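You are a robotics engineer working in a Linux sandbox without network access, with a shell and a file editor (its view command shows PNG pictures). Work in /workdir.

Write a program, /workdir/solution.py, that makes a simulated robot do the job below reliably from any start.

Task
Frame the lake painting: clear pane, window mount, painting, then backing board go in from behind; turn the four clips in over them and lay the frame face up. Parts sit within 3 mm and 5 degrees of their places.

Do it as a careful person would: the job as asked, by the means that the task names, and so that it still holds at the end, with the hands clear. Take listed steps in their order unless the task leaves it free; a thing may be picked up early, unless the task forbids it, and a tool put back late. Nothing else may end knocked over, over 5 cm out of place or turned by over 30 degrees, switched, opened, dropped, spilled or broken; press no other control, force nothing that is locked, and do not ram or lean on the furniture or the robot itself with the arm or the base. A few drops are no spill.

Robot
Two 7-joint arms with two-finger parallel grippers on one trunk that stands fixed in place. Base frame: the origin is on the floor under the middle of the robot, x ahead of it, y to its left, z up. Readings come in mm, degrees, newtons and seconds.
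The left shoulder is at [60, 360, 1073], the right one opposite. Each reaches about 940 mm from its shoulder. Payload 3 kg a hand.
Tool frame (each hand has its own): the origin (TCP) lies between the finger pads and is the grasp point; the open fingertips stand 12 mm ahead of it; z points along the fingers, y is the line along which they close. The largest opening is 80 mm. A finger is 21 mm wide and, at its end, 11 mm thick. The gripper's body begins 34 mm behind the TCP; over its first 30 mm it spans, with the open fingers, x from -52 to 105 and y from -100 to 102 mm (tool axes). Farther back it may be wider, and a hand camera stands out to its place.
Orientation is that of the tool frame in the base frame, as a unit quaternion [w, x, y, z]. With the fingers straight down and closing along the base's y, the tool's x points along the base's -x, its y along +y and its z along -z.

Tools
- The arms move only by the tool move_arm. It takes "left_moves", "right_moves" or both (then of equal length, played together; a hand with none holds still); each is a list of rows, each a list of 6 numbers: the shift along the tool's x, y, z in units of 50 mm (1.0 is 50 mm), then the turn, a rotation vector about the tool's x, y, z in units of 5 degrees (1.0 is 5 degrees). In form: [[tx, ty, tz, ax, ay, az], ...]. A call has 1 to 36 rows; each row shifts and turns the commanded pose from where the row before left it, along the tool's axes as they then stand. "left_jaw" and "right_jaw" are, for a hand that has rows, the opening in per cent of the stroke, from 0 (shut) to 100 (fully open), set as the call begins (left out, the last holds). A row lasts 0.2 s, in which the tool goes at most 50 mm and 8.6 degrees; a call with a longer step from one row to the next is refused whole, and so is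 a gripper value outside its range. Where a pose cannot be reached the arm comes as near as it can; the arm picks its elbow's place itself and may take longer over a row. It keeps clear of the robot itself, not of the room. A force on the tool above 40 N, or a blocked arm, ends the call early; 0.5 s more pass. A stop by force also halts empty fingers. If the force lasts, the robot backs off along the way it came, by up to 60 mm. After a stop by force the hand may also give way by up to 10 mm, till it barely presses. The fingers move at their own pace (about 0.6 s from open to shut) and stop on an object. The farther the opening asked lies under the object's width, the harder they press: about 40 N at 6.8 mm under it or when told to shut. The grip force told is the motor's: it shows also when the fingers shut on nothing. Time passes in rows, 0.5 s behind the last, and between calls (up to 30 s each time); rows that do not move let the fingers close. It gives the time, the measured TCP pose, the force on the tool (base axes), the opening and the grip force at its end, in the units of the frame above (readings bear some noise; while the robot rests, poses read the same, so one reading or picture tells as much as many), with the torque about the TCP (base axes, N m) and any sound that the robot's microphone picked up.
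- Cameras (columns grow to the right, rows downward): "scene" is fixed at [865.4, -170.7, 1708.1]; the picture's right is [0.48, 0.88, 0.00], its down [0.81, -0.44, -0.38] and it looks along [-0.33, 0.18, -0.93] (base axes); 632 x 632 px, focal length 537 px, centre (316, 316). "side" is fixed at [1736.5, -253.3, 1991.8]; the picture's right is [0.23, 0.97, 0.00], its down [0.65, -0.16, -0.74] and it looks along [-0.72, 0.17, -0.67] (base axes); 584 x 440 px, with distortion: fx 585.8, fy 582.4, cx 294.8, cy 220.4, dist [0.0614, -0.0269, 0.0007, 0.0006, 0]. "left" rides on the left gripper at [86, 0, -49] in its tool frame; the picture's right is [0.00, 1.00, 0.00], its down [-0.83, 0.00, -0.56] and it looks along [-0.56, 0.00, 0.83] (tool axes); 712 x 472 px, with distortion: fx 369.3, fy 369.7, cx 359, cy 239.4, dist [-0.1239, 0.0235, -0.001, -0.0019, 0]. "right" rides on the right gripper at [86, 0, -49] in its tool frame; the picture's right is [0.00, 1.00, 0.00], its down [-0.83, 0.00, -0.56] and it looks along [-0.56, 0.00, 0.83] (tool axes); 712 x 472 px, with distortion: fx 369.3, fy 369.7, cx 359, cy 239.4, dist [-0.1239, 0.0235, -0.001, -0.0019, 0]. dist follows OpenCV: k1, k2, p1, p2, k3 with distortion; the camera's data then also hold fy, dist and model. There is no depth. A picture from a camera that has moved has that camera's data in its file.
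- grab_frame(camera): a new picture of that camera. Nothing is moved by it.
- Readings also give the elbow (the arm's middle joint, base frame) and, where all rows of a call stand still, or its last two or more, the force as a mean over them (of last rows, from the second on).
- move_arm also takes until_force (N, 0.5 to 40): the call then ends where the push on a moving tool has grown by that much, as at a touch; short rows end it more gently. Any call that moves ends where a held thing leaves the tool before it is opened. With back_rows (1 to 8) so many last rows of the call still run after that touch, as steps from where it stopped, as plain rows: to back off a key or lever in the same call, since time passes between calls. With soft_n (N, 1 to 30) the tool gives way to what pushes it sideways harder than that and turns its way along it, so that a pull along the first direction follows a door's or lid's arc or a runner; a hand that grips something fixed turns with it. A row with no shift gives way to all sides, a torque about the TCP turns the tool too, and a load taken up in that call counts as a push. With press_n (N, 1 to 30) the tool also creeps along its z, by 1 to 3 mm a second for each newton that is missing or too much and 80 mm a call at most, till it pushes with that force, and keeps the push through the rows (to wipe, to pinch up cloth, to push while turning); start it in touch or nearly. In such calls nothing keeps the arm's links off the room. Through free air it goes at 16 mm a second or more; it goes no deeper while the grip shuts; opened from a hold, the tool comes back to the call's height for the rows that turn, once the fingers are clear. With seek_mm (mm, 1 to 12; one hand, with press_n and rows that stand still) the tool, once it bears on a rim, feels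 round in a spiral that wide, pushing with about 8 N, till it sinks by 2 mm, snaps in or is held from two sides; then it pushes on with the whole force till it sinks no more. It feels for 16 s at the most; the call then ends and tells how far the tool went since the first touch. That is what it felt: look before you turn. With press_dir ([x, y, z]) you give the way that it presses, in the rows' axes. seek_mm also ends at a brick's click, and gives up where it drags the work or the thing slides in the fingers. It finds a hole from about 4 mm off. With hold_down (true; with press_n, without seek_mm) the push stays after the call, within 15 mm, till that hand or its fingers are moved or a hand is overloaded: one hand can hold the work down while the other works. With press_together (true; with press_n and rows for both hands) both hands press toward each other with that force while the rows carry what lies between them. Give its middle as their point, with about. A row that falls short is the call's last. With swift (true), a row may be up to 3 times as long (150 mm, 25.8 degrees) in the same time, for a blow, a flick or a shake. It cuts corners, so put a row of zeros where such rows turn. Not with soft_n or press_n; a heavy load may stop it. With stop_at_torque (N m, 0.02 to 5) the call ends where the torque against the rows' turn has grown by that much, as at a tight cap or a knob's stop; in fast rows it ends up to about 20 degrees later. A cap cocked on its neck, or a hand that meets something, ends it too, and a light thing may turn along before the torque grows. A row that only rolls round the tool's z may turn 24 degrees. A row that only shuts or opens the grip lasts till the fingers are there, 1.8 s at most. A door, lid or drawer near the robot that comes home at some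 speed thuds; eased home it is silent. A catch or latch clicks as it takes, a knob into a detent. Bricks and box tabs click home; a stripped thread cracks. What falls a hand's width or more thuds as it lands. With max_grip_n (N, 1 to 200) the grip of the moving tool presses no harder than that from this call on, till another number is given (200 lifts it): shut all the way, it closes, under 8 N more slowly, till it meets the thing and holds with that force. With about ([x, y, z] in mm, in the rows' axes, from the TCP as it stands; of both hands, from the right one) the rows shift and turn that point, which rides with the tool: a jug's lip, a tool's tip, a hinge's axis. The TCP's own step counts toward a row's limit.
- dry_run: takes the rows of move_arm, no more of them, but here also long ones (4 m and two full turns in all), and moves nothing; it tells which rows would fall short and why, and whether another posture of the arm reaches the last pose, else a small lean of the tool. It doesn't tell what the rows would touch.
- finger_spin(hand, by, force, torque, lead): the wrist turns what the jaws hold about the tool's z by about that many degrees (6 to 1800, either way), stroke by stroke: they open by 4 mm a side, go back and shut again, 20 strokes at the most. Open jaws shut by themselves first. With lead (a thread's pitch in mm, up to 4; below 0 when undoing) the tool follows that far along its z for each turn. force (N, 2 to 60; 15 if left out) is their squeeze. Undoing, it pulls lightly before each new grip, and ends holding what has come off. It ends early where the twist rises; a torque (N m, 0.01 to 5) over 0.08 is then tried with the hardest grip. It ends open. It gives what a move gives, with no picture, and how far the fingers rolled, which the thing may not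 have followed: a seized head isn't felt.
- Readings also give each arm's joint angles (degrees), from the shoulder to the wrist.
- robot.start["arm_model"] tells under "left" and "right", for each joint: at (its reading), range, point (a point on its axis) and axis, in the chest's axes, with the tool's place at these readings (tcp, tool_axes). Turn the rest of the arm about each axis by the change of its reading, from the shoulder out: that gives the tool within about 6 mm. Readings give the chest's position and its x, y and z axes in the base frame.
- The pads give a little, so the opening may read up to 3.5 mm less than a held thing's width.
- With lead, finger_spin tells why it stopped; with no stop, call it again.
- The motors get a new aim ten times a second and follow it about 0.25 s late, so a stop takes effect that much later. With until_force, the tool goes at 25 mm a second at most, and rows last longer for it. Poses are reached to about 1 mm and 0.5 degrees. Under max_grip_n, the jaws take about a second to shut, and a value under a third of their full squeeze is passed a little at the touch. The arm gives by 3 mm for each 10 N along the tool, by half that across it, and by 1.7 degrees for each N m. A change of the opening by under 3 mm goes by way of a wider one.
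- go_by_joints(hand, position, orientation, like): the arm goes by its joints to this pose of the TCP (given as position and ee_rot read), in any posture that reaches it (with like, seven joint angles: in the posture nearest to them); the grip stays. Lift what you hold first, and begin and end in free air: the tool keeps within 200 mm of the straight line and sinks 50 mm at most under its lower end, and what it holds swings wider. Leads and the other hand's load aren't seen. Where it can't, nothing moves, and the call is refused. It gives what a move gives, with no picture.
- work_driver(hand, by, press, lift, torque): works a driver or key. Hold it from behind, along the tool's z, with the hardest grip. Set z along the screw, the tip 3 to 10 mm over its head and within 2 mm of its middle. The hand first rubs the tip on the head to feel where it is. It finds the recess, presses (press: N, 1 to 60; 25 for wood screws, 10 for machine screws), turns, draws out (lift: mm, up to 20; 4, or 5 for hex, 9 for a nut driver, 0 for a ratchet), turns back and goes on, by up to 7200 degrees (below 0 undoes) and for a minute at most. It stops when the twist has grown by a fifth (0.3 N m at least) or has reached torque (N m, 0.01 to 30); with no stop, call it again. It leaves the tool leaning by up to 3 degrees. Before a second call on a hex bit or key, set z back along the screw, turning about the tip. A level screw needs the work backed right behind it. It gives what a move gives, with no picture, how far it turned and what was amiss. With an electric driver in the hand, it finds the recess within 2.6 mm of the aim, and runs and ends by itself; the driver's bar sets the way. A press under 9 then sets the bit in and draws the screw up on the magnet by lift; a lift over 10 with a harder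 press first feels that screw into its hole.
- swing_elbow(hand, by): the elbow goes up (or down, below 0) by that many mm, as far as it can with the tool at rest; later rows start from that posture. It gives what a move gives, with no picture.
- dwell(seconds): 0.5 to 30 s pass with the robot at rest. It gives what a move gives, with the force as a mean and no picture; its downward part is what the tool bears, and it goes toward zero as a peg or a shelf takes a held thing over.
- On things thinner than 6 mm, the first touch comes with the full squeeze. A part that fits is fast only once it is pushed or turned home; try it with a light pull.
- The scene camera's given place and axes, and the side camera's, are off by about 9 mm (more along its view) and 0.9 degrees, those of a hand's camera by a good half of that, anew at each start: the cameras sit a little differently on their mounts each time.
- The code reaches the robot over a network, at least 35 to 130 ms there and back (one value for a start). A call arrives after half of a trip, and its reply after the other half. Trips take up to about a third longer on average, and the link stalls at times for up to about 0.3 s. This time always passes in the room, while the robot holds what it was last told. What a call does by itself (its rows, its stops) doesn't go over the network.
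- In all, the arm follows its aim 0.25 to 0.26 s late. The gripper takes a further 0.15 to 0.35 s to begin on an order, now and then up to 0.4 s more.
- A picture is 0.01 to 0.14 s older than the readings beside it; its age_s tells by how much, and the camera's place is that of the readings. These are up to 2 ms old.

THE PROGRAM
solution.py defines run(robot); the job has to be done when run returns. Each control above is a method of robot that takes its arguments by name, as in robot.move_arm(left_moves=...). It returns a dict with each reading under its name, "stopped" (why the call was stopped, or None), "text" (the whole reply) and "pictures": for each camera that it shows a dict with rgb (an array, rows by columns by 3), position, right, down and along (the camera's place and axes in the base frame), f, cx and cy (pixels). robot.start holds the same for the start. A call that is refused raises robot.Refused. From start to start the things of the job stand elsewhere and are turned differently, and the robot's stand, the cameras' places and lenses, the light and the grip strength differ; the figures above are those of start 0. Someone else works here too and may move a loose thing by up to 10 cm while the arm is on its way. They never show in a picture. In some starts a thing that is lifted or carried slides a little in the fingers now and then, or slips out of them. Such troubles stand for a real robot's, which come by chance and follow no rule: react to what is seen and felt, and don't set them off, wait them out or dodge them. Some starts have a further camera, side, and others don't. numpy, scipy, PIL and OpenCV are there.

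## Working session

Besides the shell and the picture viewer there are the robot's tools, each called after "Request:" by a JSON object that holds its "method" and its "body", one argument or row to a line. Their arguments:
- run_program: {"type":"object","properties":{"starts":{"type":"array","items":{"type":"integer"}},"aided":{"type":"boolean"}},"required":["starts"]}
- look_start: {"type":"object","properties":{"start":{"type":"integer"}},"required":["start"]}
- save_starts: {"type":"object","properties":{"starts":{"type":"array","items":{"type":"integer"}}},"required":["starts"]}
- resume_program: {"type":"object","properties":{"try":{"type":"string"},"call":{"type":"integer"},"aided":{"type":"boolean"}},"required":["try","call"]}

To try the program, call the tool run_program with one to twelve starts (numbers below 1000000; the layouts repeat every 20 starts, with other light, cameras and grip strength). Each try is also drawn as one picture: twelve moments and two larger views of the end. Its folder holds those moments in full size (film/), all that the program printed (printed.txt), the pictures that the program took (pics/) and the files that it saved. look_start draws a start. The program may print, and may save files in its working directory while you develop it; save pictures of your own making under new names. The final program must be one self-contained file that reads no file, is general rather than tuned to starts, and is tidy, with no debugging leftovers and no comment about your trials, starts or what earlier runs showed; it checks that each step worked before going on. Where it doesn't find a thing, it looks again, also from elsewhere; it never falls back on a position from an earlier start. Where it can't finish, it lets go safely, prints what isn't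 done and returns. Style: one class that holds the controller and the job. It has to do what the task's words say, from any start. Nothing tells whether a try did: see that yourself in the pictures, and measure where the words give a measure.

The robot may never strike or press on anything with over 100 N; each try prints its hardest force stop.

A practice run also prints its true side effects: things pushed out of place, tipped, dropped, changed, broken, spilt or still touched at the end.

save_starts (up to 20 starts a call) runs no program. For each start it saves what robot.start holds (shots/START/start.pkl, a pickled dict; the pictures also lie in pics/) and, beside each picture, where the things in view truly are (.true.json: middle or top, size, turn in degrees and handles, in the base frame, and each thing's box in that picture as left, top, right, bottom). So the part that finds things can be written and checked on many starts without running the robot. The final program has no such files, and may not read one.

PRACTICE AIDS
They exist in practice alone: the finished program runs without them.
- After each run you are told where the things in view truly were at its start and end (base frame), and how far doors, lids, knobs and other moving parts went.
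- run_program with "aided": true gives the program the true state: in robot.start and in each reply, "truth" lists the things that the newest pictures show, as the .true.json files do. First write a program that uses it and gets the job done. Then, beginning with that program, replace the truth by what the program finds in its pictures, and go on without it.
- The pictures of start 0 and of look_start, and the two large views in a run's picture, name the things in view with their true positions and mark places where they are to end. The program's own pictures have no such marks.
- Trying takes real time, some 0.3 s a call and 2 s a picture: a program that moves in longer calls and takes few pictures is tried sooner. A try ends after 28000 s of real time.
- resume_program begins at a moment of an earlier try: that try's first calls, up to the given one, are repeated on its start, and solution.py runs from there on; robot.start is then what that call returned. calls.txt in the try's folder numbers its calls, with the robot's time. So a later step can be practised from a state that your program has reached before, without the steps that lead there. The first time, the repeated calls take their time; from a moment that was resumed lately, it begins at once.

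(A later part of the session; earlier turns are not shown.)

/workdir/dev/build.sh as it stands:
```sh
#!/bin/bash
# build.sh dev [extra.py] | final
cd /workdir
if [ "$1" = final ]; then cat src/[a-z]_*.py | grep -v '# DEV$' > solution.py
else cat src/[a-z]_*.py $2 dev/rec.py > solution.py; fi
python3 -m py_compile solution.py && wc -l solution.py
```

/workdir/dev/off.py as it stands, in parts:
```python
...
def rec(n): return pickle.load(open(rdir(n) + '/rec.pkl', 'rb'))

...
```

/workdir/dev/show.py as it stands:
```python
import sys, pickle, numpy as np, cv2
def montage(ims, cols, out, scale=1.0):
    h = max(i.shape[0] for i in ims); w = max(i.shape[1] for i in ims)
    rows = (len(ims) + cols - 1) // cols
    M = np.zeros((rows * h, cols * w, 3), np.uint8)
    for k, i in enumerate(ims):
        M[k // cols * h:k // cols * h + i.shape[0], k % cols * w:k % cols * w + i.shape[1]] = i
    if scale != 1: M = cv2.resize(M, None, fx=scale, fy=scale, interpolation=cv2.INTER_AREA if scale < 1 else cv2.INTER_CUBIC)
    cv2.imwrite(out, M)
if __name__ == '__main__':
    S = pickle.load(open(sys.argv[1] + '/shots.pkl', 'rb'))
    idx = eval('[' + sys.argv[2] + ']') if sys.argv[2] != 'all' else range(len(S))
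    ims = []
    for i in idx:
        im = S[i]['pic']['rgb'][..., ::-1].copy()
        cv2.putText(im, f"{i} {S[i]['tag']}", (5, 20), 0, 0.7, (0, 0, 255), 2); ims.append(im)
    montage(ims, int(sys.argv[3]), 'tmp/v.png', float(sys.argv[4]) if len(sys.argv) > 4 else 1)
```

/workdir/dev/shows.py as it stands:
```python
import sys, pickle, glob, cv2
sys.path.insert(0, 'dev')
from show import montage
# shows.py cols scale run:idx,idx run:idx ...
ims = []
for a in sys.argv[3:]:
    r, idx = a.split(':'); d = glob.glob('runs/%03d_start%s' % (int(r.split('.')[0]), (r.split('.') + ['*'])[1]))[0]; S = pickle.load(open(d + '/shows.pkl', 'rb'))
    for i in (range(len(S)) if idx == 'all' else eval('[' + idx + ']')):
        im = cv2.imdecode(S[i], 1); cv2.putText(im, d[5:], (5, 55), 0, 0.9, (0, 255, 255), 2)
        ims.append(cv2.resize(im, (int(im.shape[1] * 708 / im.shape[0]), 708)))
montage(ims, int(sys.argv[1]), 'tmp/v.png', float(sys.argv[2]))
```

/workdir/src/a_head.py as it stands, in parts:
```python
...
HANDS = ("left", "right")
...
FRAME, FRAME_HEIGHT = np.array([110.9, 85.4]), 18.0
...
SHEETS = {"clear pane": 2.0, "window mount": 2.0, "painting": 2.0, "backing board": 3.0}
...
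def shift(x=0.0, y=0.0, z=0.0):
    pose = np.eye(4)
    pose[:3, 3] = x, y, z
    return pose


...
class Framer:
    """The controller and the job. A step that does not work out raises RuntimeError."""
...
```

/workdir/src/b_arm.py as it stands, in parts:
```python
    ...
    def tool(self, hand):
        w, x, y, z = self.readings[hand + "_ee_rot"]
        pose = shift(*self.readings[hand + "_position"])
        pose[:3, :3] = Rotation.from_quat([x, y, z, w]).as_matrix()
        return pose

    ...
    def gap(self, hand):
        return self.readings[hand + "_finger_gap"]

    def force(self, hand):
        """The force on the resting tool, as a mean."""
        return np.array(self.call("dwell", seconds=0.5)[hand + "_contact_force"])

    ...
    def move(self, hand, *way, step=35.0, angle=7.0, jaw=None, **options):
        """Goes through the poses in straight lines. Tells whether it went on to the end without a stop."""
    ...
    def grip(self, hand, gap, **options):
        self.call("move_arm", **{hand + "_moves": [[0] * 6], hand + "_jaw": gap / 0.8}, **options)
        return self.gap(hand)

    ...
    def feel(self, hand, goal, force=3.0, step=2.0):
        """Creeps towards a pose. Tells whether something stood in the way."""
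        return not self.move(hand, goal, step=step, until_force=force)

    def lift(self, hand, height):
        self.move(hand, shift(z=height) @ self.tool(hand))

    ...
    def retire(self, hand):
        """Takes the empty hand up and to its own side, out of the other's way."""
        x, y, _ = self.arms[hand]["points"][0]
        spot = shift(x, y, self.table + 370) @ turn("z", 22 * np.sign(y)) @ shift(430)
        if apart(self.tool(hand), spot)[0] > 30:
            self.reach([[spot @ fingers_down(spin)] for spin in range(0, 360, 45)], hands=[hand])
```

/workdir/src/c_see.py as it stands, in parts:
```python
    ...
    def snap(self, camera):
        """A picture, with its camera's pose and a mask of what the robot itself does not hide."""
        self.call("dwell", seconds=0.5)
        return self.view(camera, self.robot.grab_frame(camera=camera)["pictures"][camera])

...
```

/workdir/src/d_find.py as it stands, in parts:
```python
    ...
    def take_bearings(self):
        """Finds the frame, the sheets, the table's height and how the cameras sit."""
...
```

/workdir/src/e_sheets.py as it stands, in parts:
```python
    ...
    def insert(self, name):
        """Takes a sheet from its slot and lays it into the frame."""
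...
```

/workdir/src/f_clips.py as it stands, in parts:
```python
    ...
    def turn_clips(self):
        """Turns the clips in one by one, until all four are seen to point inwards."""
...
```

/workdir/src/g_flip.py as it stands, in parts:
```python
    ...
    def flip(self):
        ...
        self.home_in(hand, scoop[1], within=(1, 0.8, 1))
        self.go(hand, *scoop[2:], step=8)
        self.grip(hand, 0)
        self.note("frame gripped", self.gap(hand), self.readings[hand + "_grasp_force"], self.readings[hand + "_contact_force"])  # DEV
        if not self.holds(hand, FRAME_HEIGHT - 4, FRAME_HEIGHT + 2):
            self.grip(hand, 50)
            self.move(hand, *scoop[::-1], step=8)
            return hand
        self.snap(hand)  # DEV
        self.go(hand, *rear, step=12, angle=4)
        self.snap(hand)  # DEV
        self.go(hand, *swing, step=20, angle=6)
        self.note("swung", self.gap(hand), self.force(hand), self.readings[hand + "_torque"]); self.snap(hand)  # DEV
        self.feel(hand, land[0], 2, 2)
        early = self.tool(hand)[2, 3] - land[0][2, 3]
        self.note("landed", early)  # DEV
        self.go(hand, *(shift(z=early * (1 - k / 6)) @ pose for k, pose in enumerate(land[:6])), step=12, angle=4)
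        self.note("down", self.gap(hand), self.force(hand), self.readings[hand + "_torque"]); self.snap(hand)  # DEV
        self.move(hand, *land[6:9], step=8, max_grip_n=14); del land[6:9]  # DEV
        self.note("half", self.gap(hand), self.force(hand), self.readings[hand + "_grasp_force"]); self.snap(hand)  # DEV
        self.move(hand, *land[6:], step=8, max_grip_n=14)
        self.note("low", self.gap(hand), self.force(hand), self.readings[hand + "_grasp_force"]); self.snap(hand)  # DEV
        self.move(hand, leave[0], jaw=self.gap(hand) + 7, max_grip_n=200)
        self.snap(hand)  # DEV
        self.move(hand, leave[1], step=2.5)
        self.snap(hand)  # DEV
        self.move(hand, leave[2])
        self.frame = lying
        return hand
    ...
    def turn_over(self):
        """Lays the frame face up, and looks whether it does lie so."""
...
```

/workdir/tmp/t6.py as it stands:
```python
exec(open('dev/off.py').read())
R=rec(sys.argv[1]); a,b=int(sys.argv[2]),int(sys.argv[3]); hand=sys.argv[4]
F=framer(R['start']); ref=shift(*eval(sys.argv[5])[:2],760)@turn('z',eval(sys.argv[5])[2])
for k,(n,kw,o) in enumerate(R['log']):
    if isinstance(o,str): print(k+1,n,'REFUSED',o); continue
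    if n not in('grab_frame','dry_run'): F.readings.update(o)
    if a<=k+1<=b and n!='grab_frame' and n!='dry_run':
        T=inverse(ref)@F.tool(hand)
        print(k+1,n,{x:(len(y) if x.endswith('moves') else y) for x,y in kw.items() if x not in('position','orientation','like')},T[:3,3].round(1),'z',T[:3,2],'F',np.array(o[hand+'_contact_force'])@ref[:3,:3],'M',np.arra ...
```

View /workdir/tmp/v.png

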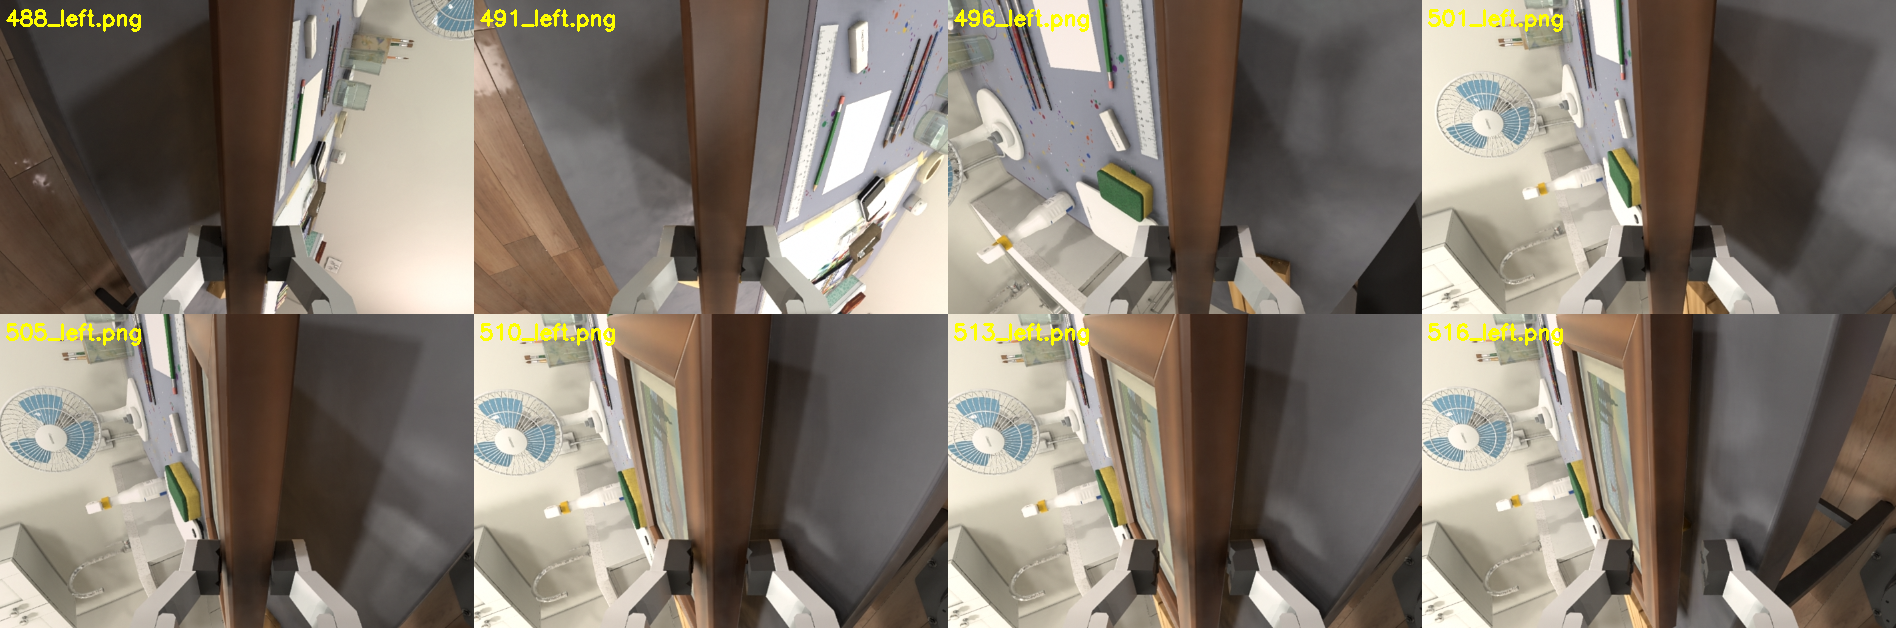

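```bash
cd /workdir && python3 - <<'E'
p='src/g_flip.py'; s=open(p).read()
import re
s=s.replace('''        self.snap(hand)  # DEV
''','')
s=s.replace('''        self.move(hand, *land[6:9], step=8, max_grip_n=14); del land[6:9]  # DEV
        self.note("half", self.gap(hand), self.force(hand), self.readings[hand + "_grasp_force"]); self.snap(hand)  # DEV
''','')
s=s.replace('; self.snap(hand)  # DEV','  # DEV')
open(p,'w').write(s)
E
cat > src/h_run.py <<'E'

    # ---- The job ----

    def left_to_do(self):
        steps = [f"the {name} is not in the frame" for name in SHEETS if name not in self.seated]
        steps += ["the clips are not all turned in"] * (not self.clips_turned)
        return steps + ["the frame does not lie face up"] * (not self.face_up)

    def let_go(self, hand):
        """Sets down whatever the hand holds, opens it and takes it up."""
        if self.gap(hand) < FRAME_HEIGHT + 8 and self.readings[hand + "_grasp_force"] > 5 and self.gap(hand) > 0.35:
            self.feel(hand, shift(z=self.table + 35 - self.tool(hand)[2, 3]) @ self.tool(hand), 3, 5)
            self.grip(hand, self.gap(hand) + 20)
            self.move(hand, self.tool(hand) @ shift(z=-40), step=8)
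        self.lift(hand, max(0, self.table + 220 - self.tool(hand)[2, 3]))

    def run(self):
        try:
            self.take_bearings()
            for name in SHEETS:
                self.insert(name)
            self.turn_clips()
            self.turn_over()
            for hand in HANDS:
                self.retire(hand)
        except (RuntimeError, self.robot.Refused) as trouble:
            print(f"Stopped: {trouble}.")
            self.note(_traceback.format_exc())  # DEV
            for hand in HANDS:
                self.let_go(hand)
        print("Not done: " + "; ".join(self.left_to_do()) + "." if self.left_to_do() else "The painting is framed.")


def run(robot):
    Framer(robot).run()
E
dev/build.sh dev
```

```text
1239 solution.py
```

Request:
{"method": "run_program", "body": {
  "starts": [20,21,22,24,36,27]
}}

```text
start 20: the program ran to its end; ended at 316 s after 202 calls; force stops 0; side effects: none; picture: runs/017_start20/film.png
truly, at the start (base frame, mm): picture frame middle [673.0, 25.0, 769.0], turned -45.0 degrees; clear pane middle [491.0, 190.0, 829.0], turned -43.0 degrees; window mount middle [813.0, -158.0, 829.0], turned -44.0 degrees; lake painting middle [521.0, 223.0, 829.0], turned -43.0 degrees; backing board middle [843.0, -126.0, 829.0], turned -44.0 degrees; slotted block middle [503.0, 204.0, 771.0], turned -43.0 degrees; kitchen scale tare button middle [650.0, 289.0, 779.0], slid to -0.0 (shut 0.0, open 2.0); left frame clip middle [599.0, 93.0, 782.0], turned to 0.0 degrees (shut 0.0, open 90.0); sponge middle [728.0, 271.0, 776.0]; kitchen scale middle [672.0, 389.0, 769.0], turned -45.0 degrees; front frame clip middle [723.0, 81.0, 782.0], turned to 0.0 degrees (shut 0.0, open 90.0);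 eraser middle [810.0, 202.0, 766.0], turned -20.0 degrees; back frame clip middle [623.0, -31.0, 782.0], turned to 0.0 degrees (shut 0.0, open 90.0); water mister middle [799.0, 573.0, 872.0], turned -105.0 degrees; right frame clip middle [747.0, -43.0, 782.0], turned to 0.0 degrees (shut 0.0, open 90.0); water mister trigger middle [807.0, 603.0, 940.0], turned to -0.0 degrees (shut 0.0, open 20.0)
truly, at the end (base frame, mm): picture frame middle [674.0, 26.0, 769.0], turned -45.0 degrees; clear pane middle [674.0, 27.0, 769.0], turned -45.0 degrees; window mount middle [813.0, -158.0, 829.0], turned -44.0 degrees; lake painting middle [521.0, 223.0, 829.0], turned -43.0 degrees; backing board middle [843.0, -126.0, 829.0], turned -44.0 degrees; right frame clip middle [748.0, -42.0, 782.0], turned to 0.0 degrees (shut 0.0, open 90.0); slotted block middle [826.0, -144.0, 771.0], turned -44.0 degrees; back frame clip middle [624.0, -30.0, 782.0], turned to 0.0 degrees (shut 0.0, open 90.0); front frame clip middle [725.0, 82.0, 782.0], turned to 0.0 degrees (shut 0.0, open 90.0); steel ruler middle [863.0, 71.0, 761.0], turned -43.0 degrees; pencil middle [909.0, 88.0, 763.0], turned -48.0 degrees; left frame clip middle [601.0, 94.0, 782.0], turned to 0.0 degrees (shut 0.0, open 90.0); eraser middle [810.0, 202.0, 766.0], turned -20.0 degrees; watercolour paper sheet middle [986.0, 138.0, 760.0]; kitchen scale middle [672.0, 389.0, 769.0], turned -45.0 degrees; water mister middle [799.0, 573.0, 872.0], turned -105.0 degrees
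truly, parts that move: kitchen scale tare button slides from 0 (shut) to 2 (open) mm: -0 at the start, -0 to -0 on the way, -0 at the end; left frame clip turns from 0 (shut) to 90 (open) degrees: 0 at the start, 0 to 0 on the way, 0 at the end; front frame clip turns from 0 (shut) to 90 (open) degrees: 0 at the start, 0 to 0 on the way, 0 at the end; back frame clip turns from 0 (shut) to 90 (open) degrees: 0 at the start, 0 to 0 on the way, 0 at the end; right frame clip turns from 0 (shut) to 90 (open) degrees: 0 at the start, 0 to 0 on the way, 0 at the end; water mister trigger turns from 0 (shut) to 20 (open) degrees: -0 at the start, -0 to -0 on the way, -0 at the end
Stopped: the window mount cannot be gripped.
Not done: the window mount is not in the frame; the painting is not in the frame; the backing board is not in the frame; the clips are not all turned in; the frame does not lie face up.

start 21: the program ran to its end; ended at 192 s after 122 calls; force stops 0; side effects: none; picture: runs/017_start21/film.png
truly, at the start (base frame, mm): 
truly, at the end (base frame, mm): picture frame middle [783.0, 1.0, 769.0], turned -92.0 degrees; clear pane middle [783.0, 1.0, 769.0], turned -92.0 degrees; window mount middle [723.0, -252.0, 829.0], turned -54.0 degrees; lake painting middle [781.0, 253.0, 829.0], turned -94.0 degrees; backing board middle [759.0, -226.0, 829.0], turned -54.0 degrees; back frame clip middle [708.0, 0.0, 782.0], turned to 0.0 degrees (shut 0.0, open 90.0); right frame clip middle [783.0, -100.0, 782.0], turned to 0.0 degrees (shut 0.0, open 90.0); left frame clip middle [783.0, 102.0, 782.0], turned to 0.0 degrees (shut 0.0, open 90.0); front frame clip middle [858.0, 2.0, 782.0], turned to 0.0 degrees (shut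 0.0, open 90.0); slotted block middle [738.0, -241.0, 771.0], turned -54.0 degrees; steel ruler middle [910.0, -60.0, 761.0], turned -89.0 degrees; pencil middle [955.0, -81.0, 763.0], turned -93.0 degrees; eraser middle [965.0, 70.0, 766.0], turned -65.0 degrees; slotted block middle [755.0, 255.0, 771.0], turned -94.0 degrees; sponge middle [956.0, 177.0, 776.0]; kitchen scale tare button middle [914.0, 245.0, 779.0], slid to -0.0 (shut 0.0, open 2.0)
truly, parts that move: back frame clip turns from 0 (shut) to 90 (open) degrees: 0 at the start, 0 to 0 on the way, 0 at the end; left frame clip turns from 0 (shut) to 90 (open) degrees: 0 at the start, 0 to 0 on the way, 0 at the end; front frame clip turns from 0 (shut) to 90 (open) degrees: 0 at the start, 0 to 0 on the way, 0 at the end; right frame clip turns from 0 (shut) to 90 (open) degrees: 0 at the start, 0 to 0 on the way, 0 at the end; kitchen scale tare button slides from 0 (shut) to 2 (open) mm: -0 at the start, -0 to -0 on the way, -0 at the end
Stopped: no arm has a free way to where it is needed.
Not done: the window mount is not in the frame; the painting is not in the frame; the backing board is not in the frame; the clips are not all turned in; the frame does not lie face up.

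start 22: the program ran to its end; ended at 131 s after 90 calls; force stops 0; side effects: none; picture: runs/017_start22/film.png
truly, at the start (base frame, mm): 
truly, at the end (base frame, mm): 
truly, parts that move: back frame clip turns from 0 (shut) to 90 (open) degrees: 0 at the start, 0 to 0 on the way, 0 at the end; left frame clip turns from 0 (shut) to 90 (open) degrees: 0 at the start, 0 to 0 on the way, 0 at the end; front frame clip turns from 0 (shut) to 90 (open) degrees: 0 at the start, 0 to 0 on the way, 0 at the end; right frame clip turns from 0 (shut) to 90 (open) degrees: 0 at the start, 0 to 0 on the way, 0 at the end; water mister trigger turns from 0 (shut) to 20 (open) degrees: -0 at the start, -0 to -0 on the way, -0 at the end; kitchen scale tare button slides from 0 (shut) to 2 (open) mm: -0 at the start, -0 to -0 on the way, -0 at the end
Stopped: the left hand did not get where it was sent (stopped in row 1 (left hand): the held thing left the tool; the commanded pose is now the measured one).
Not done: the clear pane is not in the frame; the window mount is not in the frame; the painting is not in the frame; the backing board is not in the frame; the clips are not all turned in; the frame does not lie face up.

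start 24: the program ran to its end; ended at 691 s after 415 calls; force stops 0; side effects: none; picture: runs/017_start24/film.png
truly, at the start (base frame, mm): picture frame middle [711.0, 41.0, 769.0], turned -47.0 degrees; clear pane middle [523.0, 223.0, 829.0], turned -43.0 degrees; window mount middle [835.0, -166.0, 829.0], turned -56.0 degrees; lake painting middle [553.0, 255.0, 829.0], turned -43.0 degrees; backing board middle [871.0, -142.0, 829.0], turned -56.0 degrees; slotted block middle [535.0, 236.0, 771.0], turned -43.0 degrees; kitchen scale tare button middle [650.0, 289.0, 779.0], slid to -0.0 (shut 0.0, open 2.0); left frame clip middle [639.0, 111.0, 782.0], turned to 0.0 degrees (shut 0.0, open 90.0); back frame clip middle [659.0, -14.0, 782.0], turned to 0.0 degrees (shut 0.0, open 90.0); sponge middle [728.0, 271.0, 776.0]; kitchen scale middle [672.0, 389.0, 769.0], turned -45.0 degrees; front frame clip middle [763.0, 95.0, 782.0], turned to 0.0 degrees (shut 0.0, open 90.0); right frame clip middle [783.0, -30.0, 782.0], turned to 0.0 degrees (shut 0.0, open 90.0); slotted block middle [850.0, -156.0, 771.0], turned -56.0 degrees; eraser middle [810.0, 202.0, 766.0], turned -20.0 degrees
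truly, at the end (base frame, mm): picture frame middle [668.0, 8.0, 779.0], turned 135.0 degrees; clear pane middle [669.0, 9.0, 778.0], turned 135.0 degrees; window mount middle [669.0, 8.0, 776.0], turned 135.0 degrees; lake painting middle [669.0, 8.0, 774.0], turned 135.0 degrees; backing board middle [669.0, 8.0, 771.0], turned 135.0 degrees; kitchen scale middle [672.0, 389.0, 769.0], turned -45.0 degrees; water mister middle [799.0, 573.0, 872.0], turned -105.0 degrees
truly, parts that move: kitchen scale tare button slides from 0 (shut) to 2 (open) mm: -0 at the start, -0 to -0 on the way, -0 at the end; left frame clip turns from 0 (shut) to 90 (open) degrees: 0 at the start, 0 to 90 on the way, 90 at the end; back frame clip turns from 0 (shut) to 90 (open) degrees: 0 at the start, 0 to 89.9 on the way, 89.2 at the end; front frame clip turns from 0 (shut) to 90 (open) degrees: 0 at the start, 0 to 90 on the way, 89.7 at the end; right frame clip turns from 0 (shut) to 90 (open) degrees: 0 at the start, 0 to 89.7 on the way, 89.7 at the end; water mister trigger turns from 0 (shut) to 20 (open) degrees: -0 at the start, -0 to -0 on the way, -0 at the end
The painting is framed.

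start 36: the program ran to its end; ended at 248 s after 175 calls; force stops 0; side effects: none; picture: runs/017_start36/film.png
truly, at the start (base frame, mm): 
truly, at the end (base frame, mm): picture frame middle [518.0, 57.0, 769.0], turned -88.0 degrees; clear pane middle [519.0, 58.0, 769.0], turned -88.0 degrees; window mount middle [565.0, -208.0, 829.0], turned -110.0 degrees; lake painting middle [566.0, 307.0, 829.0], turned -70.0 degrees; backing board middle [606.0, -223.0, 829.0], turned -110.0 degrees; slotted block middle [582.0, -214.0, 771.0], turned -110.0 degrees; right frame clip middle [526.0, -43.0, 782.0], turned to 0.0 degrees (shut 0.0, open 90.0); steel ruler middle [710.0, -60.0, 761.0], turned -89.0 degrees; pencil middle [755.0, -81.0, 763.0], turned -93.0 degrees; front frame clip middle [593.0, 64.0, 782.0], turned to 0.0 degrees (shut 0.0, open 90.0); back frame clip middle [443.0, 51.0, 782.0], turned to 0.0 degrees (shut 0.0, open 90.0); watercolour paper sheet middle [845.0, -100.0, 760.0]; eraser middle [765.0, 70.0, 766.0], turned -65.0 degrees; left frame clip middle [511.0, 158.0, 782.0], turned to 0.0 degrees (shut 0.0, open 90.0); slotted block middle [542.0, 299.0, 771.0], turned -70.0 degrees
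truly, parts that move: back frame clip turns from 0 (shut) to 90 (open) degrees: 0 at the start, 0 to 0 on the way, 0 at the end; left frame clip turns from 0 (shut) to 90 (open) degrees: 0 at the start, 0 to 0 on the way, 0 at the end; front frame clip turns from 0 (shut) to 90 (open) degrees: 0 at the start, 0 to 0 on the way, 0 at the end; right frame clip turns from 0 (shut) to 90 (open) degrees: 0 at the start, 0 to 0 on the way, 0 at the end; kitchen scale tare button slides from 0 (shut) to 2 (open) mm: -0 at the start, -0 to -0 on the way, -0 at the end
Stopped: the window mount cannot be gripped.
Not done: the window mount is not in the frame; the painting is not in the frame; the backing board is not in the frame; the clips are not all turned in; the frame does not lie face up.

start 27: the program ran to its end; ended at 599 s after 382 calls; force stops 0; side effects: none; picture: runs/017_start27/film.png
truly, at the start (base frame, mm): 
truly, at the end (base frame, mm): picture frame middle [543.0, -8.0, 779.0], turned 135.0 degrees; clear pane middle [544.0, -8.0, 778.0], turned 135.0 degrees; window mount middle [544.0, -8.0, 776.0], turned 135.0 degrees; lake painting middle [544.0, -8.0, 774.0], turned 135.0 degrees; backing board middle [544.0, -8.0, 771.0], turned 135.0 degrees; water mister trigger middle [665.0, 603.0, 940.0], turned to -0.0 degrees (shut 0.0, open 20.0); water mister middle [657.0, 573.0, 872.0], turned -105.0 degrees; kitchen scale middle [530.0, 389.0, 769.0], turned -45.0 degrees; kitchen scale tare button middle [508.0, 289.0, 779.0], slid to -0.0 (shut 0.0, open 2.0)
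truly, parts that move: back frame clip turns from 0 (shut) to 90 (open) degrees: 0 at the start, 0 to 89.8 on the way, 88.8 at the end; left frame clip turns from 0 (shut) to 90 (open) degrees: 0 at the start, 0 to 89.7 on the way, 89.7 at the end; front frame clip turns from 0 (shut) to 90 (open) degrees: 0 at the start, 0 to 90 on the way, 89.3 at the end; right frame clip turns from 0 (shut) to 90 (open) degrees: 0 at the start, 0 to 90 on the way, 90 at the end; water mister trigger turns from 0 (shut) to 20 (open) degrees: -0 at the start, -0 to -0 on the way, -0 at the end; kitchen scale tare button slides from 0 (shut) to 2 (open) mm: -0 at the start, -0 to -0 on the way, -0 at the end
The painting is framed.
```

```bash
cd /workdir; for s in 20 36; do echo == $s; grep -v "reach\|adjust\| frame left\| frame right" runs/017_start$s/notes.txt | cut -c1-170 | tail -32; done; for s in 21 22; do echo == $s; tail -32 runs/017_start$s/notes.txt | cut -c1-170; done
```

```text
== 20
[73 t=109] slots {'clear pane': ('left', -1), 'window mount': ('right', -1), 'painting': ('left', 1), 'backing board': ('right', 1)}
[80]    stop move_arm: stopped in row 15 (right hand): the force on the tool changed by as much as was asked; the commanded pose now 
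[80 t=125] probe right 0 -0.44 [0.1, -0.4, 0.5]
[89 t=137] stands (np.float64(0.3978684689346715), np.float64(0.1550852895701028)) 12 1.00 #17
[92 t=141] picked clear pane left (34, 0, 180) 1.00 35.70
[100 t=156] sheet [-0.15 -0.6 ] 0.01 0.73 28 0.88 #19
[103 t=159] sheet [-0.73  0.06] -0.06 0.62 22 0.92 #21
[120]    stop move_arm: stopped in row 14 (left hand): the force on the tool changed by as much as was asked; the commanded pose now l
[120 t=190] probe left 3 -0.44 [0.1, 0.7, 0.2]
[123]    stop move_arm: stopped in row 14 (left hand): the force on the tool changed by as much as was asked; the commanded pose now l
[123 t=196] probe left 3 -0.34 [0.3, 0.0, 0.1]
[133 t=211] stands (np.float64(0.40198053661462296), np.float64(0.07766214409208108)) 9 0.00 #22
[140 t=222] block right [ 825.46 -144.16  782.  ] -43.71 0.65 30 1.00 #23
[148 t=235] stands (np.float64(0.5546372298833966), np.float64(0.08818651254831857)) 9 0.00 #24
[155 t=245] block right [ 825.52 -143.93  782.  ] -43.72 0.65 30 1.00 #25
[163 t=258] stands (np.float64(0.12755826445642937), np.float64(0.00792977901048788)) 9 0.00 #26
[170 t=268] block right [ 825.57 -143.93  782.  ] -43.72 0.65 30 1.00 #27
[178 t=281] stands (np.float64(0.2807199415962327), np.float64(0.008281200753530121)) 9 0.00 #28
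[185 t=292] block right [ 825.49 -144.1   782.  ] -43.66 0.64 30 1.00 #29
[193 t=303] stands (np.float64(0.24645541316990172), np.float64(0.2048081038197672)) 9 0.00 #30
[200 t=313] block right [ 825.33 -144.08  782.  ] -43.70 0.63 30 1.00 #31
[200 t=313] Traceback (most recent call last):
  File "solution.py", line 1161, in run
    self.insert(name)
    ~~~~~~~~~~~^^^^^^
  File "solution.py", line 910, in insert
    hand, grip, carry, hold = self.pick(name)
                              ~~~~~~~~~^^^^^^
  File "solution.py", line 870, in pick
    raise RuntimeError(f"the {name} cannot be gripped")
RuntimeError: the window mount cannot be gripped

== 36
[68 t=95] slots {'clear pane': ('left', -1), 'window mount': ('right', -1), 'painting': ('left', 1), 'backing board': ('right', 1)}
[74]    stop move_arm: stopped in row 14 (left hand): the force on the tool changed by as much as was asked; the commanded pose now l
[74 t=108] probe left 0 -0.41 [-0.2, -0.8, -0.2]
[83 t=121] stands (np.float64(0.05087515966974148), np.float64(0.10956236790885346)) 11 1.00 #17
[87 t=127] picked clear pane left (34, 0, 180) 1.10 42.90
[93 t=138] sheet [0.06 0.69] 0.13 0.86 36 0.97 #19
[96 t=141] sheet [-0.23 -0.08] -0.06 0.86 35 0.90 #21
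[112]    stop move_arm: stopped in row 15 (left hand): the force on the tool changed by as much as was asked; the commanded pose now l
[112 t=170] probe left 0 -0.20 [-0.1, -0.4, 0.0]
[115]    stop move_arm: stopped in row 14 (left hand): the force on the tool changed by as much as was asked; the commanded pose now l
[115 t=176] probe left 0 -0.10 [0.8, 0.2, 0.5]
[124 t=188] stands (np.float64(0.3148484049059578), np.float64(0.06581490835850047)) 9 0.00 #22
[129 t=194] block right [ 582.11 -213.54  782.1 ] -110.35 0.56 30 1.00 #23
[135 t=202] stands (np.float64(0.4770945762093312), np.float64(0.0035779587541475105)) 9 0.00 #24
[140 t=207] block right [ 582.03 -213.52  782.1 ] -110.38 0.55 30 1.00 #25
[146 t=214] stands (np.float64(0.677400497320708), np.float64(0.0022694038214840515)) 9 0.00 #26
[151 t=219] block right [ 582.15 -213.75  782.1 ] -110.31 0.55 30 1.00 #27
[157 t=227] stands (np.float64(0.3620697598083521), np.float64(0.10602978469850692)) 9 0.00 #28
[162 t=232] block right [ 581.79 -213.71  782.1 ] -110.32 0.56 30 1.00 #29
[168 t=240] stands (np.float64(0.35761311355330416), np.float64(0.12578491174388104)) 9 0.00 #30
[173 t=245] block right [ 581.97 -213.71  782.1 ] -110.36 0.56 30 1.00 #31
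[173 t=245] Traceback (most recent call last):
  File "solution.py", line 1161, in run
    self.insert(name)
    ~~~~~~~~~~~^^^^^^
  File "solution.py", line 910, in insert
    hand, grip, carry, hold = self.pick(name)
                              ~~~~~~~~~^^^^^^
  File "solution.py", line 870, in pick
    raise RuntimeError(f"the {name} cannot be gripped")
RuntimeError: the window mount cannot be gripped

== 21
[71 t=107] slots {'clear pane': ('left', -1), 'window mount': ('right', -1), 'painting': ('left', 1), 'backing board': ('right', 1)}
[71 t=107] reach 8 [('left', 0, 5), ('left', 7, 6), ('left', 0, 7), ('left', 7, 7), ('left', 1, 7)]
[72 t=109] reach 72 [('left', 6, 10), ('left', 12, 10), ('left', 12, 11), ('left', 42, 12), ('left', 60, 12)]
[77]    stop move_arm: stopped in row 13 (left hand): the force on the tool changed by as much as was asked; the commanded pose now l
[77 t=122] probe left 0 -0.01 [0.1, -0.5, -0.3]
[79 t=124] adjust left [ 0.68 -0.81 -1.64 -0.16  0.2  -0.74  0.02 -0.14 -0.    0.03  0.11] [780.     1.47 759.9 ] -92.13 [0.12 0.3 ]
[79 t=124] adjust right [ 0.09 -7.75 -4.2  -0.51 -0.15 -0.17 -0.01 -0.01 -0.   -0.    0.14] [780.92   1.59 759.9 ] -92.26 [0.14 0.24]
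[79 t=124] reach 8 [('left', 0, 10), ('left', 1, 11), ('left', 7, 12), ('left', 0, 12), ('left', 7, 12)]
[81 t=130] reach 16 [('left', 13, 15), ('left', 13, 15), ('left', 13, 16), ('left', 13, 18), ('left', 13, 18)]
[87 t=138] stands (np.float64(0.16115187499325112), np.float64(0.007637926942068806)) 12 1.00 #17
[93 t=146] picked clear pane left (34, 0, 180) 1.40 31.10
[95 t=151] reach 96 [('right', 37, 54), ('right', 37, 55), ('right', 37, 57), ('right', 75, 59), ('right', 75, 60)]
[102 t=164] frame right [780.96   1.64 777.9 ] -92.34 24 1.00 #18
[102 t=164] sheet [-0.33  0.03] 0.18 0.80 33 0.94 #19
[105 t=167] frame right [781.26   1.74 777.9 ] -92.55 29 1.00 #20
[105 t=167] sheet [ 0.02 -0.04] -0.13 0.78 26 0.79 #21
[118 t=185] reach 8 [('right', 4, 12), ('right', 0, 13), ('right', 3, 13), ('right', 3, 14), ('right', 2, 14)]
[120 t=189] reach 72 []
[120 t=189] Traceback (most recent call last):
  File "solution.py", line 1161, in run
    self.insert(name)
    ~~~~~~~~~~~^^^^^^
  File "solution.py", line 935, in insert
    self.probe([(-68, -42, top), (68, 42, top)], [hand])
    ~~~~~~~~~~^^^^^^^^^^^^^^^^^^^^^^^^^^^^^^^^^^^^^^^^^^
  File "solution.py", line 747, in probe
    hand, index = self.reach(ways, [350 * (1 - stance[2, 2] ** 2) for stance in stances], hands)
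                  ~~~~~~~~~~^^^^^^^^^^^^^^^^^^^^^^^^^^^^^^^^^^^^^^^^^^^^^^^^^^^^^^^^^^^^^^^^^^^^
  File "solution.py", line 388, in reach
    raise RuntimeError("no arm has a free way to where it is needed")
RuntimeError: no arm has a free way to where it is needed

== 22
[58 t=81] reach 8 [('right', 0, 5), ('right', 1, 6), ('right', 0, 6), ('right', 7, 7), ('right', 0, 7)]
[59 t=84] reach 48 [('left', 0, 9), ('left', 3, 9), ('left', 6, 9), ('left', 0, 9), ('left', 4, 9)]
[62 t=88] block left [424.25 171.5  782.73] -44.61 0.44 22 0.73 #14
[62 t=88] reach 48 [('left', 1, 4), ('left', 1, 5), ('left', 2, 6), ('left', 2, 6), ('left', 2, 6)]
[65 t=92] block left [424.27 171.02 782.73] -44.59 0.51 29 0.97 #15
[65 t=92] reach 48 [('left', 4, 6), ('left', 3, 6), ('left', 2, 7), ('left', 5, 7), ('left', 5, 7)]
[69 t=98] front left #16
[69 t=98] likeness left -1 [1.14 1.11 0.93] [0.88 0.85 0.69] 0.55 0.00 0.00
[69 t=98] likeness left 1 [1.63 1.5  1.36] [0.95 1.15 1.25] 0.99 0.72 0.00
[69 t=98] slots {'clear pane': ('left', -1), 'window mount': ('right', -1), 'painting': ('left', 1), 'backing board': ('right', 1)}
[69 t=98] reach 8 [('left', 0, 7), ('left', 2, 8), ('left', 1, 8), ('left', 0, 8), ('left', 7, 9)]
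[70 t=100] reach 72 [('right', 18, 8), ('right', 66, 8), ('right', 0, 8), ('right', 12, 8), ('right', 6, 8)]
[74]    stop move_arm: stopped in row 15 (right hand): the force on the tool changed by as much as was asked; the commanded pose now 
[74 t=110] probe right 0 -0.83 [-0.1, -0.1, 1.0]
[76 t=111] adjust left [-2.31  3.18  7.68  0.1  -0.05 -0.72 -0.05 -0.05 -0.01 -0.04 -0.06] [553.68 -68.35 759.89] -43.93 [0.08 0.3 ]
[76 t=111] adjust right [ 3.61  0.31 -0.43  0.1  -0.32 -0.11  0.08  0.11  0.    0.03  0.13] [553.13 -67.99 759.9 ] -43.90 [0.11 0.21]
[76 t=111] reach 8 [('right', 0, 7), ('right', 1, 8), ('right', 2, 8), ('right', 1, 8), ('right', 0, 9)]
[77 t=115] reach 16 [('left', 13, 17), ('left', 13, 18), ('left', 13, 19), ('right', 13, 23), ('left', 14, 25)]
[82 t=122] stands (np.float64(0.4712933448847287), np.float64(0.047477217436065915)) 11 1.00 #17
[86 t=126] picked clear pane left (34, 0, 180) 1.10 36.20
[88]    stop move_arm: stopped in row 1 (left hand): the held thing left the tool; the commanded pose is now the measured one
[88 t=128] Traceback (most recent call last):
  File "solution.py", line 1161, in run
    self.insert(name)
    ~~~~~~~~~~~^^^^^^
  File "solution.py", line 912, in insert
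    self.go(hand, *(sheet @ hold for sheet in carry[1:]), step=25, angle=5)
    ~~~~~~~^^^^^^^^^^^^^^^^^^^^^^^^^^^^^^^^^^^^^^^^^^^^^^^^^^^^^^^^^^^^^^^^
  File "solution.py", line 170, in go
    raise RuntimeError(f"the {hand} hand did not get where it was sent ({self.readings['stopped']})")
RuntimeError: the left hand did not get where it was sent (stopped in row 1 (left hand): the held thing left the tool; the commanded pose is now the measured one)
```

View /workdir/runs/017_start22/film.png

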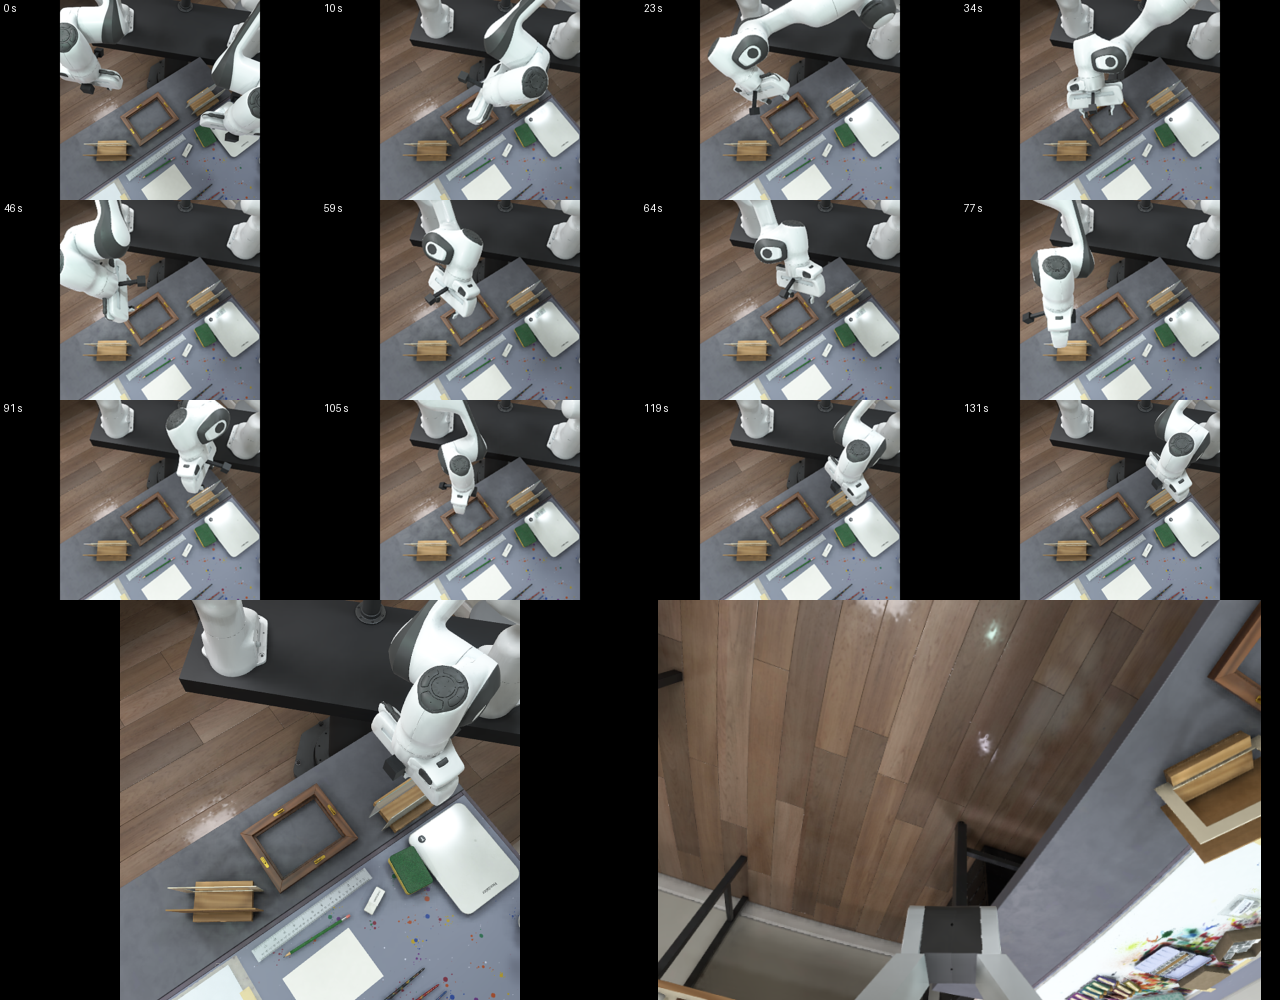

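```bash
cd /workdir && python3 tmp/t6.py 17.22 82 92 left '(424.3,171,-44.6)' | cut -c1-250; python3 - <<'E'
import pickle
R=pickle.load(open('/workdir/runs/017_start22/rec.pkl','rb'))
print(R['log'][87][2]['text'])
E
ls runs/017_start22/film
```

```text
83 move_arm {'left_moves': 2, 'left_jaw': 40.0} [ 31.5 -22.5 152.1] z [-0. -0. -1.] F [ 0.43  0.28 -0.4 ] M [ 0.01  0.03 -0.01] 31.9 {} 
84 move_arm {'left_moves': 5, 'until_force': 4} [ 35.6 -22.5 130.1] z [-0. -0. -1.] F [-0.15 -0.85  0.  ] M [-0.01 -0.04  0.01] 31.9 {} 
85 move_arm {'left_moves': 1} [ 33.8 -21.7 127.8] z [-0. -0. -1.] F [-0.64 -0.21  0.5 ] M [ 0.01 -0.01  0.  ] 31.9 {} 
86 move_arm {'left_moves': 1, 'left_jaw': 0.0} [ 33.8 -21.7 127.9] z [-0. -0. -1.] F [ 0.28 -0.99 -0.5 ] M [-0.06  0.01  0.03] 1.1 {} 
87 move_arm {'left_moves': 4} [ 34.1 -22.1 164.8] z [ 0.  0. -1.] F [ 0.77 -0.64  0.3 ] M [-0.01 -0.01  0.  ] 0.0 {} 
88 move_arm {'left_moves': 16} [ 33.9 -21.9 164.6] z [ 0.  0. -1.] F [0.  0.  0.5] M [ 0.01  0.02 -0.01] 0.0 {} stopped in row 1 (left hand): the held thing left the tool; 
89 move_arm {'left_moves': 2} [ 32.7 -21.5 219.4] z [ 0.  0. -1.] F [ 0.36  0.49 -0.2 ] M [-0.02  0.02 -0.02] 0.0 {} 
90 move_arm {'right_moves': 1} [ 32.4 -21.6 219.3] z [ 0.  0. -1.] F [-0.21 -0.35  0.1 ] M [ 0.01 -0.06  0.02] 0.0 {} 
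clock: 128.3
left_position: [433.0, 131.6, 924.6]
left_ee_rot: [0.001, 0.379, 0.925, 0.0]
left_contact_force: [0.0, 0.0, 0.5]
left_torque: [0.02, 0.01, -0.01]
left_finger_gap: 0.0
left_grasp_force: 27.7
left_joint angles: [26.1, -4.5, 5.5, 148.7, 0.8, 35.8, -13.8]
left_elbow: [108.8, 326.1, 1395.1]
right_position: [459.2, -520.8, 1129.2]
right_ee_rot: [0.0, 0.192, 0.981, -0.001]
right_contact_force: [-0.4, -0.1, 0.7]
right_torque: [0.01, 0.02, -0.01]
right_finger_gap: 0.1
right_grasp_force: 28.1
right_joint angles: [-22.2, -22.7, 0.3, 133.6, 0.0, 69.1, 0.2]
right_elbow: [16.3, -342.6, 1394.2]
left joints allow a turn about the tool's z of: [190.0, -130.0]
chest position: [-0.1, 0.0, 1073.0]
chest axes: [[1.0, 0.0, 0.0], [0.0, 1.0, 0.0], [0.0, 0.0, 1.0]]
stopped in row 1 (left hand): the held thing left the tool; the commanded pose is now the measured one
00_0s.png
01_10s.png
02_23s.png
03_34s.png
04_46s.png
05_59s.png
06_64s.png
07_77s.png
08_91s.png
09_105s.png
10_119s.png
11_131s.png
```

```bash
cd /workdir && for s in 22 36 24 27; do echo == $s; grep "\] frame " runs/017_start$s/notes.txt | awk '{printf "%s %s %s %s %s %s| ", $1,$4,$5,$6,$7,$8}' | cut -c1-1500; echo; done; grep -h "probe\|stands\|landed\|low \|swung\|flip \|edge " runs/017_start2[47]/notes.txt | cut -c1-130; python3 dev/shows.py 2 0.8 17.20:17,22 17.36:17,22
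```

```text
== 22
[4 scene [541.31 -69.62 778. ]| [8 left [550.17 -70.64 778. ]| [11 left [548.47 -66.92 778. ]| [16 left [556.94 -74.24 778. ]| [21 left [554.2 -62.8 778. ]| [25 left [550.49 -73.51 778. ]| [31 right [552. -68.86 777.21] -44.00| [35 right [553.82 -69.28 777.21] -43.95| [39 right [554.16 -66.87 777.21] -43.87| [43 right [552.95 -66.91 777.21] -43.96| [46 right [553.3 -66.19 777.21] -43.92| 

== 36
[4 scene [535.03 65.22 778. ]| [8 left [516.85 54.39 778. ]| [12 left [512.3 58.36 778. ]| [16 left [521.32 60.97 778. ]| [20 left [513.98 62.18 778. ]| [25 left [521.5 56.55 778. ]| [31 right [514.71 60.88 777.35] -88.15| [37 right [520.73 58.09 777.35] -88.08| [41 right [520.34 54.34 777.35] -88.21| [44 right [515.44 57.89 777.35] -88.10| [48 right [518.19 62.57 777.35] -88.22| [93 right [514.18 58.13 778.1 ]| [96 right [514.03 58.04 778.1 ]| 

== 24
[4 scene [710.37 55.43 778. ]| [8 left [719.45 40.27 778. ]| [12 left [708.6 48.03 778. ]| [16 left [703.62 35.24 778. ]| [19 left [703.5 38.9 778. ]| [25 left [711.73 31.85 778. ]| [30 right [712.5 45.53 777.45] -46.34| [35 right [712.52 38.61 777.45] -46.48| [39 right [718.53 38.31 777.45] -46.44| [43 right [709.81 39.86 777.45] -46.28| [47 right [712.21 33.72 777.45] -46.42| [98 right [711.32 41.35 777.6 ]| [101 right [711.35 41.44 777.6 ]| [159 left [711.5 41.83 777.6 ]| [162 left [711.36 41.95 777.6 ]| [202 right [713.09 43.01 777.6 ]| [205 right [713.11 43.02 777.6 ]| [248 left [712.63 43. 777.6 ]| [251 left [712.7 42.96 777.6 ]| [281 left [713.42 43.79 777.6 ]| [301 right [712.15 44.29 777.6 ]| [318 right [713.67 44.7 777.6 ]| [337 left [712.42 45.04 777.6 ]| [356 left [711.84 44.99 777.6 ]| [362 left [711.45 45.24 777.6 ]| [365 left [711.48 45.24 777.6 ]| [383 left [623.46 -32.73 777.6 ]| [396 gripped 17.80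 37.00 [0.2, 0.4,| [413 left [668.08 8.36 777.6 ]| 

== 27
[4 scene [573.15 42.45 778. ]| [8 left [564.29 29.02 778. ]| [11 left [562.78 30.58 778. ]| [16 left [570.99 26.82 778. ]| [20 left [564.03 34.58 778. ]| [24 left [564.66 24.9 778. ]| [30 right [556.03 30.85 777.2 ]| [34 right [567.66 21.68 777.2 ]| [38 right [572. 32.78 777.2 ]| [42 right [564.64 41.62 777.2 ]| [45 right [567.6 37.61 777.2 ]| [93 right [565.11 32.14 778.1 ]| [96 right [565.08 32.18 778.1 ]| [137 left [566.62 32.04 778.1 ]| [140 left [566.65 32.02 778.1 ]| [177 right [565.43 33.3 778.1 ]| [180 right [565.4 33.36 778.1 ]| [221 left [567.67 32.88 778.1 ]| [224 left [567.65 32.8 778.1 ]| [251 left [568.3 33.92 778.1 ]| [269 right [567.28 33.59 778.1 ]| [286 left [566.48 33.7 778.1 ]| [304 left [566.76 32.82 778.1 ]| [323 left [566.93 32.25 778.1 ]| [329 left [566.91 32.06 778.1 ]| [332 left [566.92 32.06 778.1 ]| [349 left [508.21 -54.76 778.1 ]| [363 gripped 17.40 43.50 [-1.0, -0.2,| [380 left [544.42 -8.85 778.1 ]| 

[78 t=130] probe left 0 -0.88 [-0.6, 0.8, 0.0]
[87 t=144] stands (np.float64(0.5987216637913261), np.float64(0.21208122673272142)) 11 1.00 #17
[120 t=201] probe left 3 0.16 [0.7, 1.0, 1.3]
[123 t=208] probe left 3 0.06 [0.2, 0.3, 1.0]
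[133 t=222] stands (np.float64(0.8362656654775777), np.float64(0.00048741963833999767)) 9 0.00 #22
[146 t=240] stands (np.float64(0.5587567086618641), np.float64(0.12344832617316918)) 10 1.00 #24
[179 t=294] probe right 3 0.16 [-0.4, 0.7, 1.1]
[182 t=301] probe right 3 0.16 [0.3, 0.0, 0.8]
[191 t=314] stands (np.float64(0.9504618650391786), np.float64(0.23463796377035942)) 11 1.00 #29
[225 t=371] probe left 3 -0.24 [1.2, 0.6, 1.4]
[228 t=377] probe left 3 0.06 [-0.2, -0.3, 0.1]
[238 t=391] stands (np.float64(0.2193330758488164), np.float64(0.05585948034030676)) 17 1.00 #34
[270 t=443] probe right 3 -0.34 [0.2, -0.2, 1.2]
[273 t=449] probe right 3 -0.24 [-0.5, -1.0, 0.2]
[359 t=587] edge 0.60764176 -173.68 -44.59 #44
[389 t=636] flip left (20, 180, 22, -180, 140) 28.62
[400 t=664] swung 17.80 [-0.3  0.5 -1.8] [0.01, 0.12, -0.01]
[401 t=667] landed 1.03
[405 t=675] low 22.60 [ 0.8 -0.2  2.9] 16.10
[74 t=111] probe right 0 -0.42 [-0.3, -0.8, 0.4]
[82 t=122] stands (np.float64(0.9416741477784941), np.float64(0.02583165252104858)) 11 1.00 #17
[113 t=173] probe left 0 -0.20 [0.5, 0.7, 0.5]
[116 t=179] probe left 0 0.00 [0.1, -1.1, -0.2]
[125 t=189] stands (np.float64(0.5667617322586082), np.float64(0.006375403906758527)) 9 1.00 #22
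[154 t=236] probe right 0 -0.20 [-1.0, 0.1, 0.5]
[157 t=242] probe right 0 -0.10 [-0.1, 0.6, 0.4]
[166 t=253] stands (np.float64(0.9403462521439294), np.float64(0.08991621886741111)) 11 1.00 #27
[198 t=302] probe left 0 -0.30 [0.0, 0.5, 0.2]
[201 t=308] probe left 0 -0.50 [-0.3, 0.6, 1.0]
[210 t=319] stands (np.float64(0.4862525428319581), np.float64(0.058136015883769966)) 19 1.00 #32
[240 t=365] probe right 0 -0.20 [0.1, 0.6, 0.0]
[243 t=372] probe right 0 -0.50 [0.3, 0.1, -0.3]
[326 t=497] edge 0.55572057 -159.54 -44.71 #42
[356 t=544] flip left (-20, 180, 22, -180, 140) 25.14
[367 t=570] swung 17.40 [-0.1 -0.4 -3.6] [-0.13, 0.04, -0.02]
[368 t=573] landed 2.63
[372 t=582] low 22.20 [-0.2 -0.8  3.4] 13.90
```

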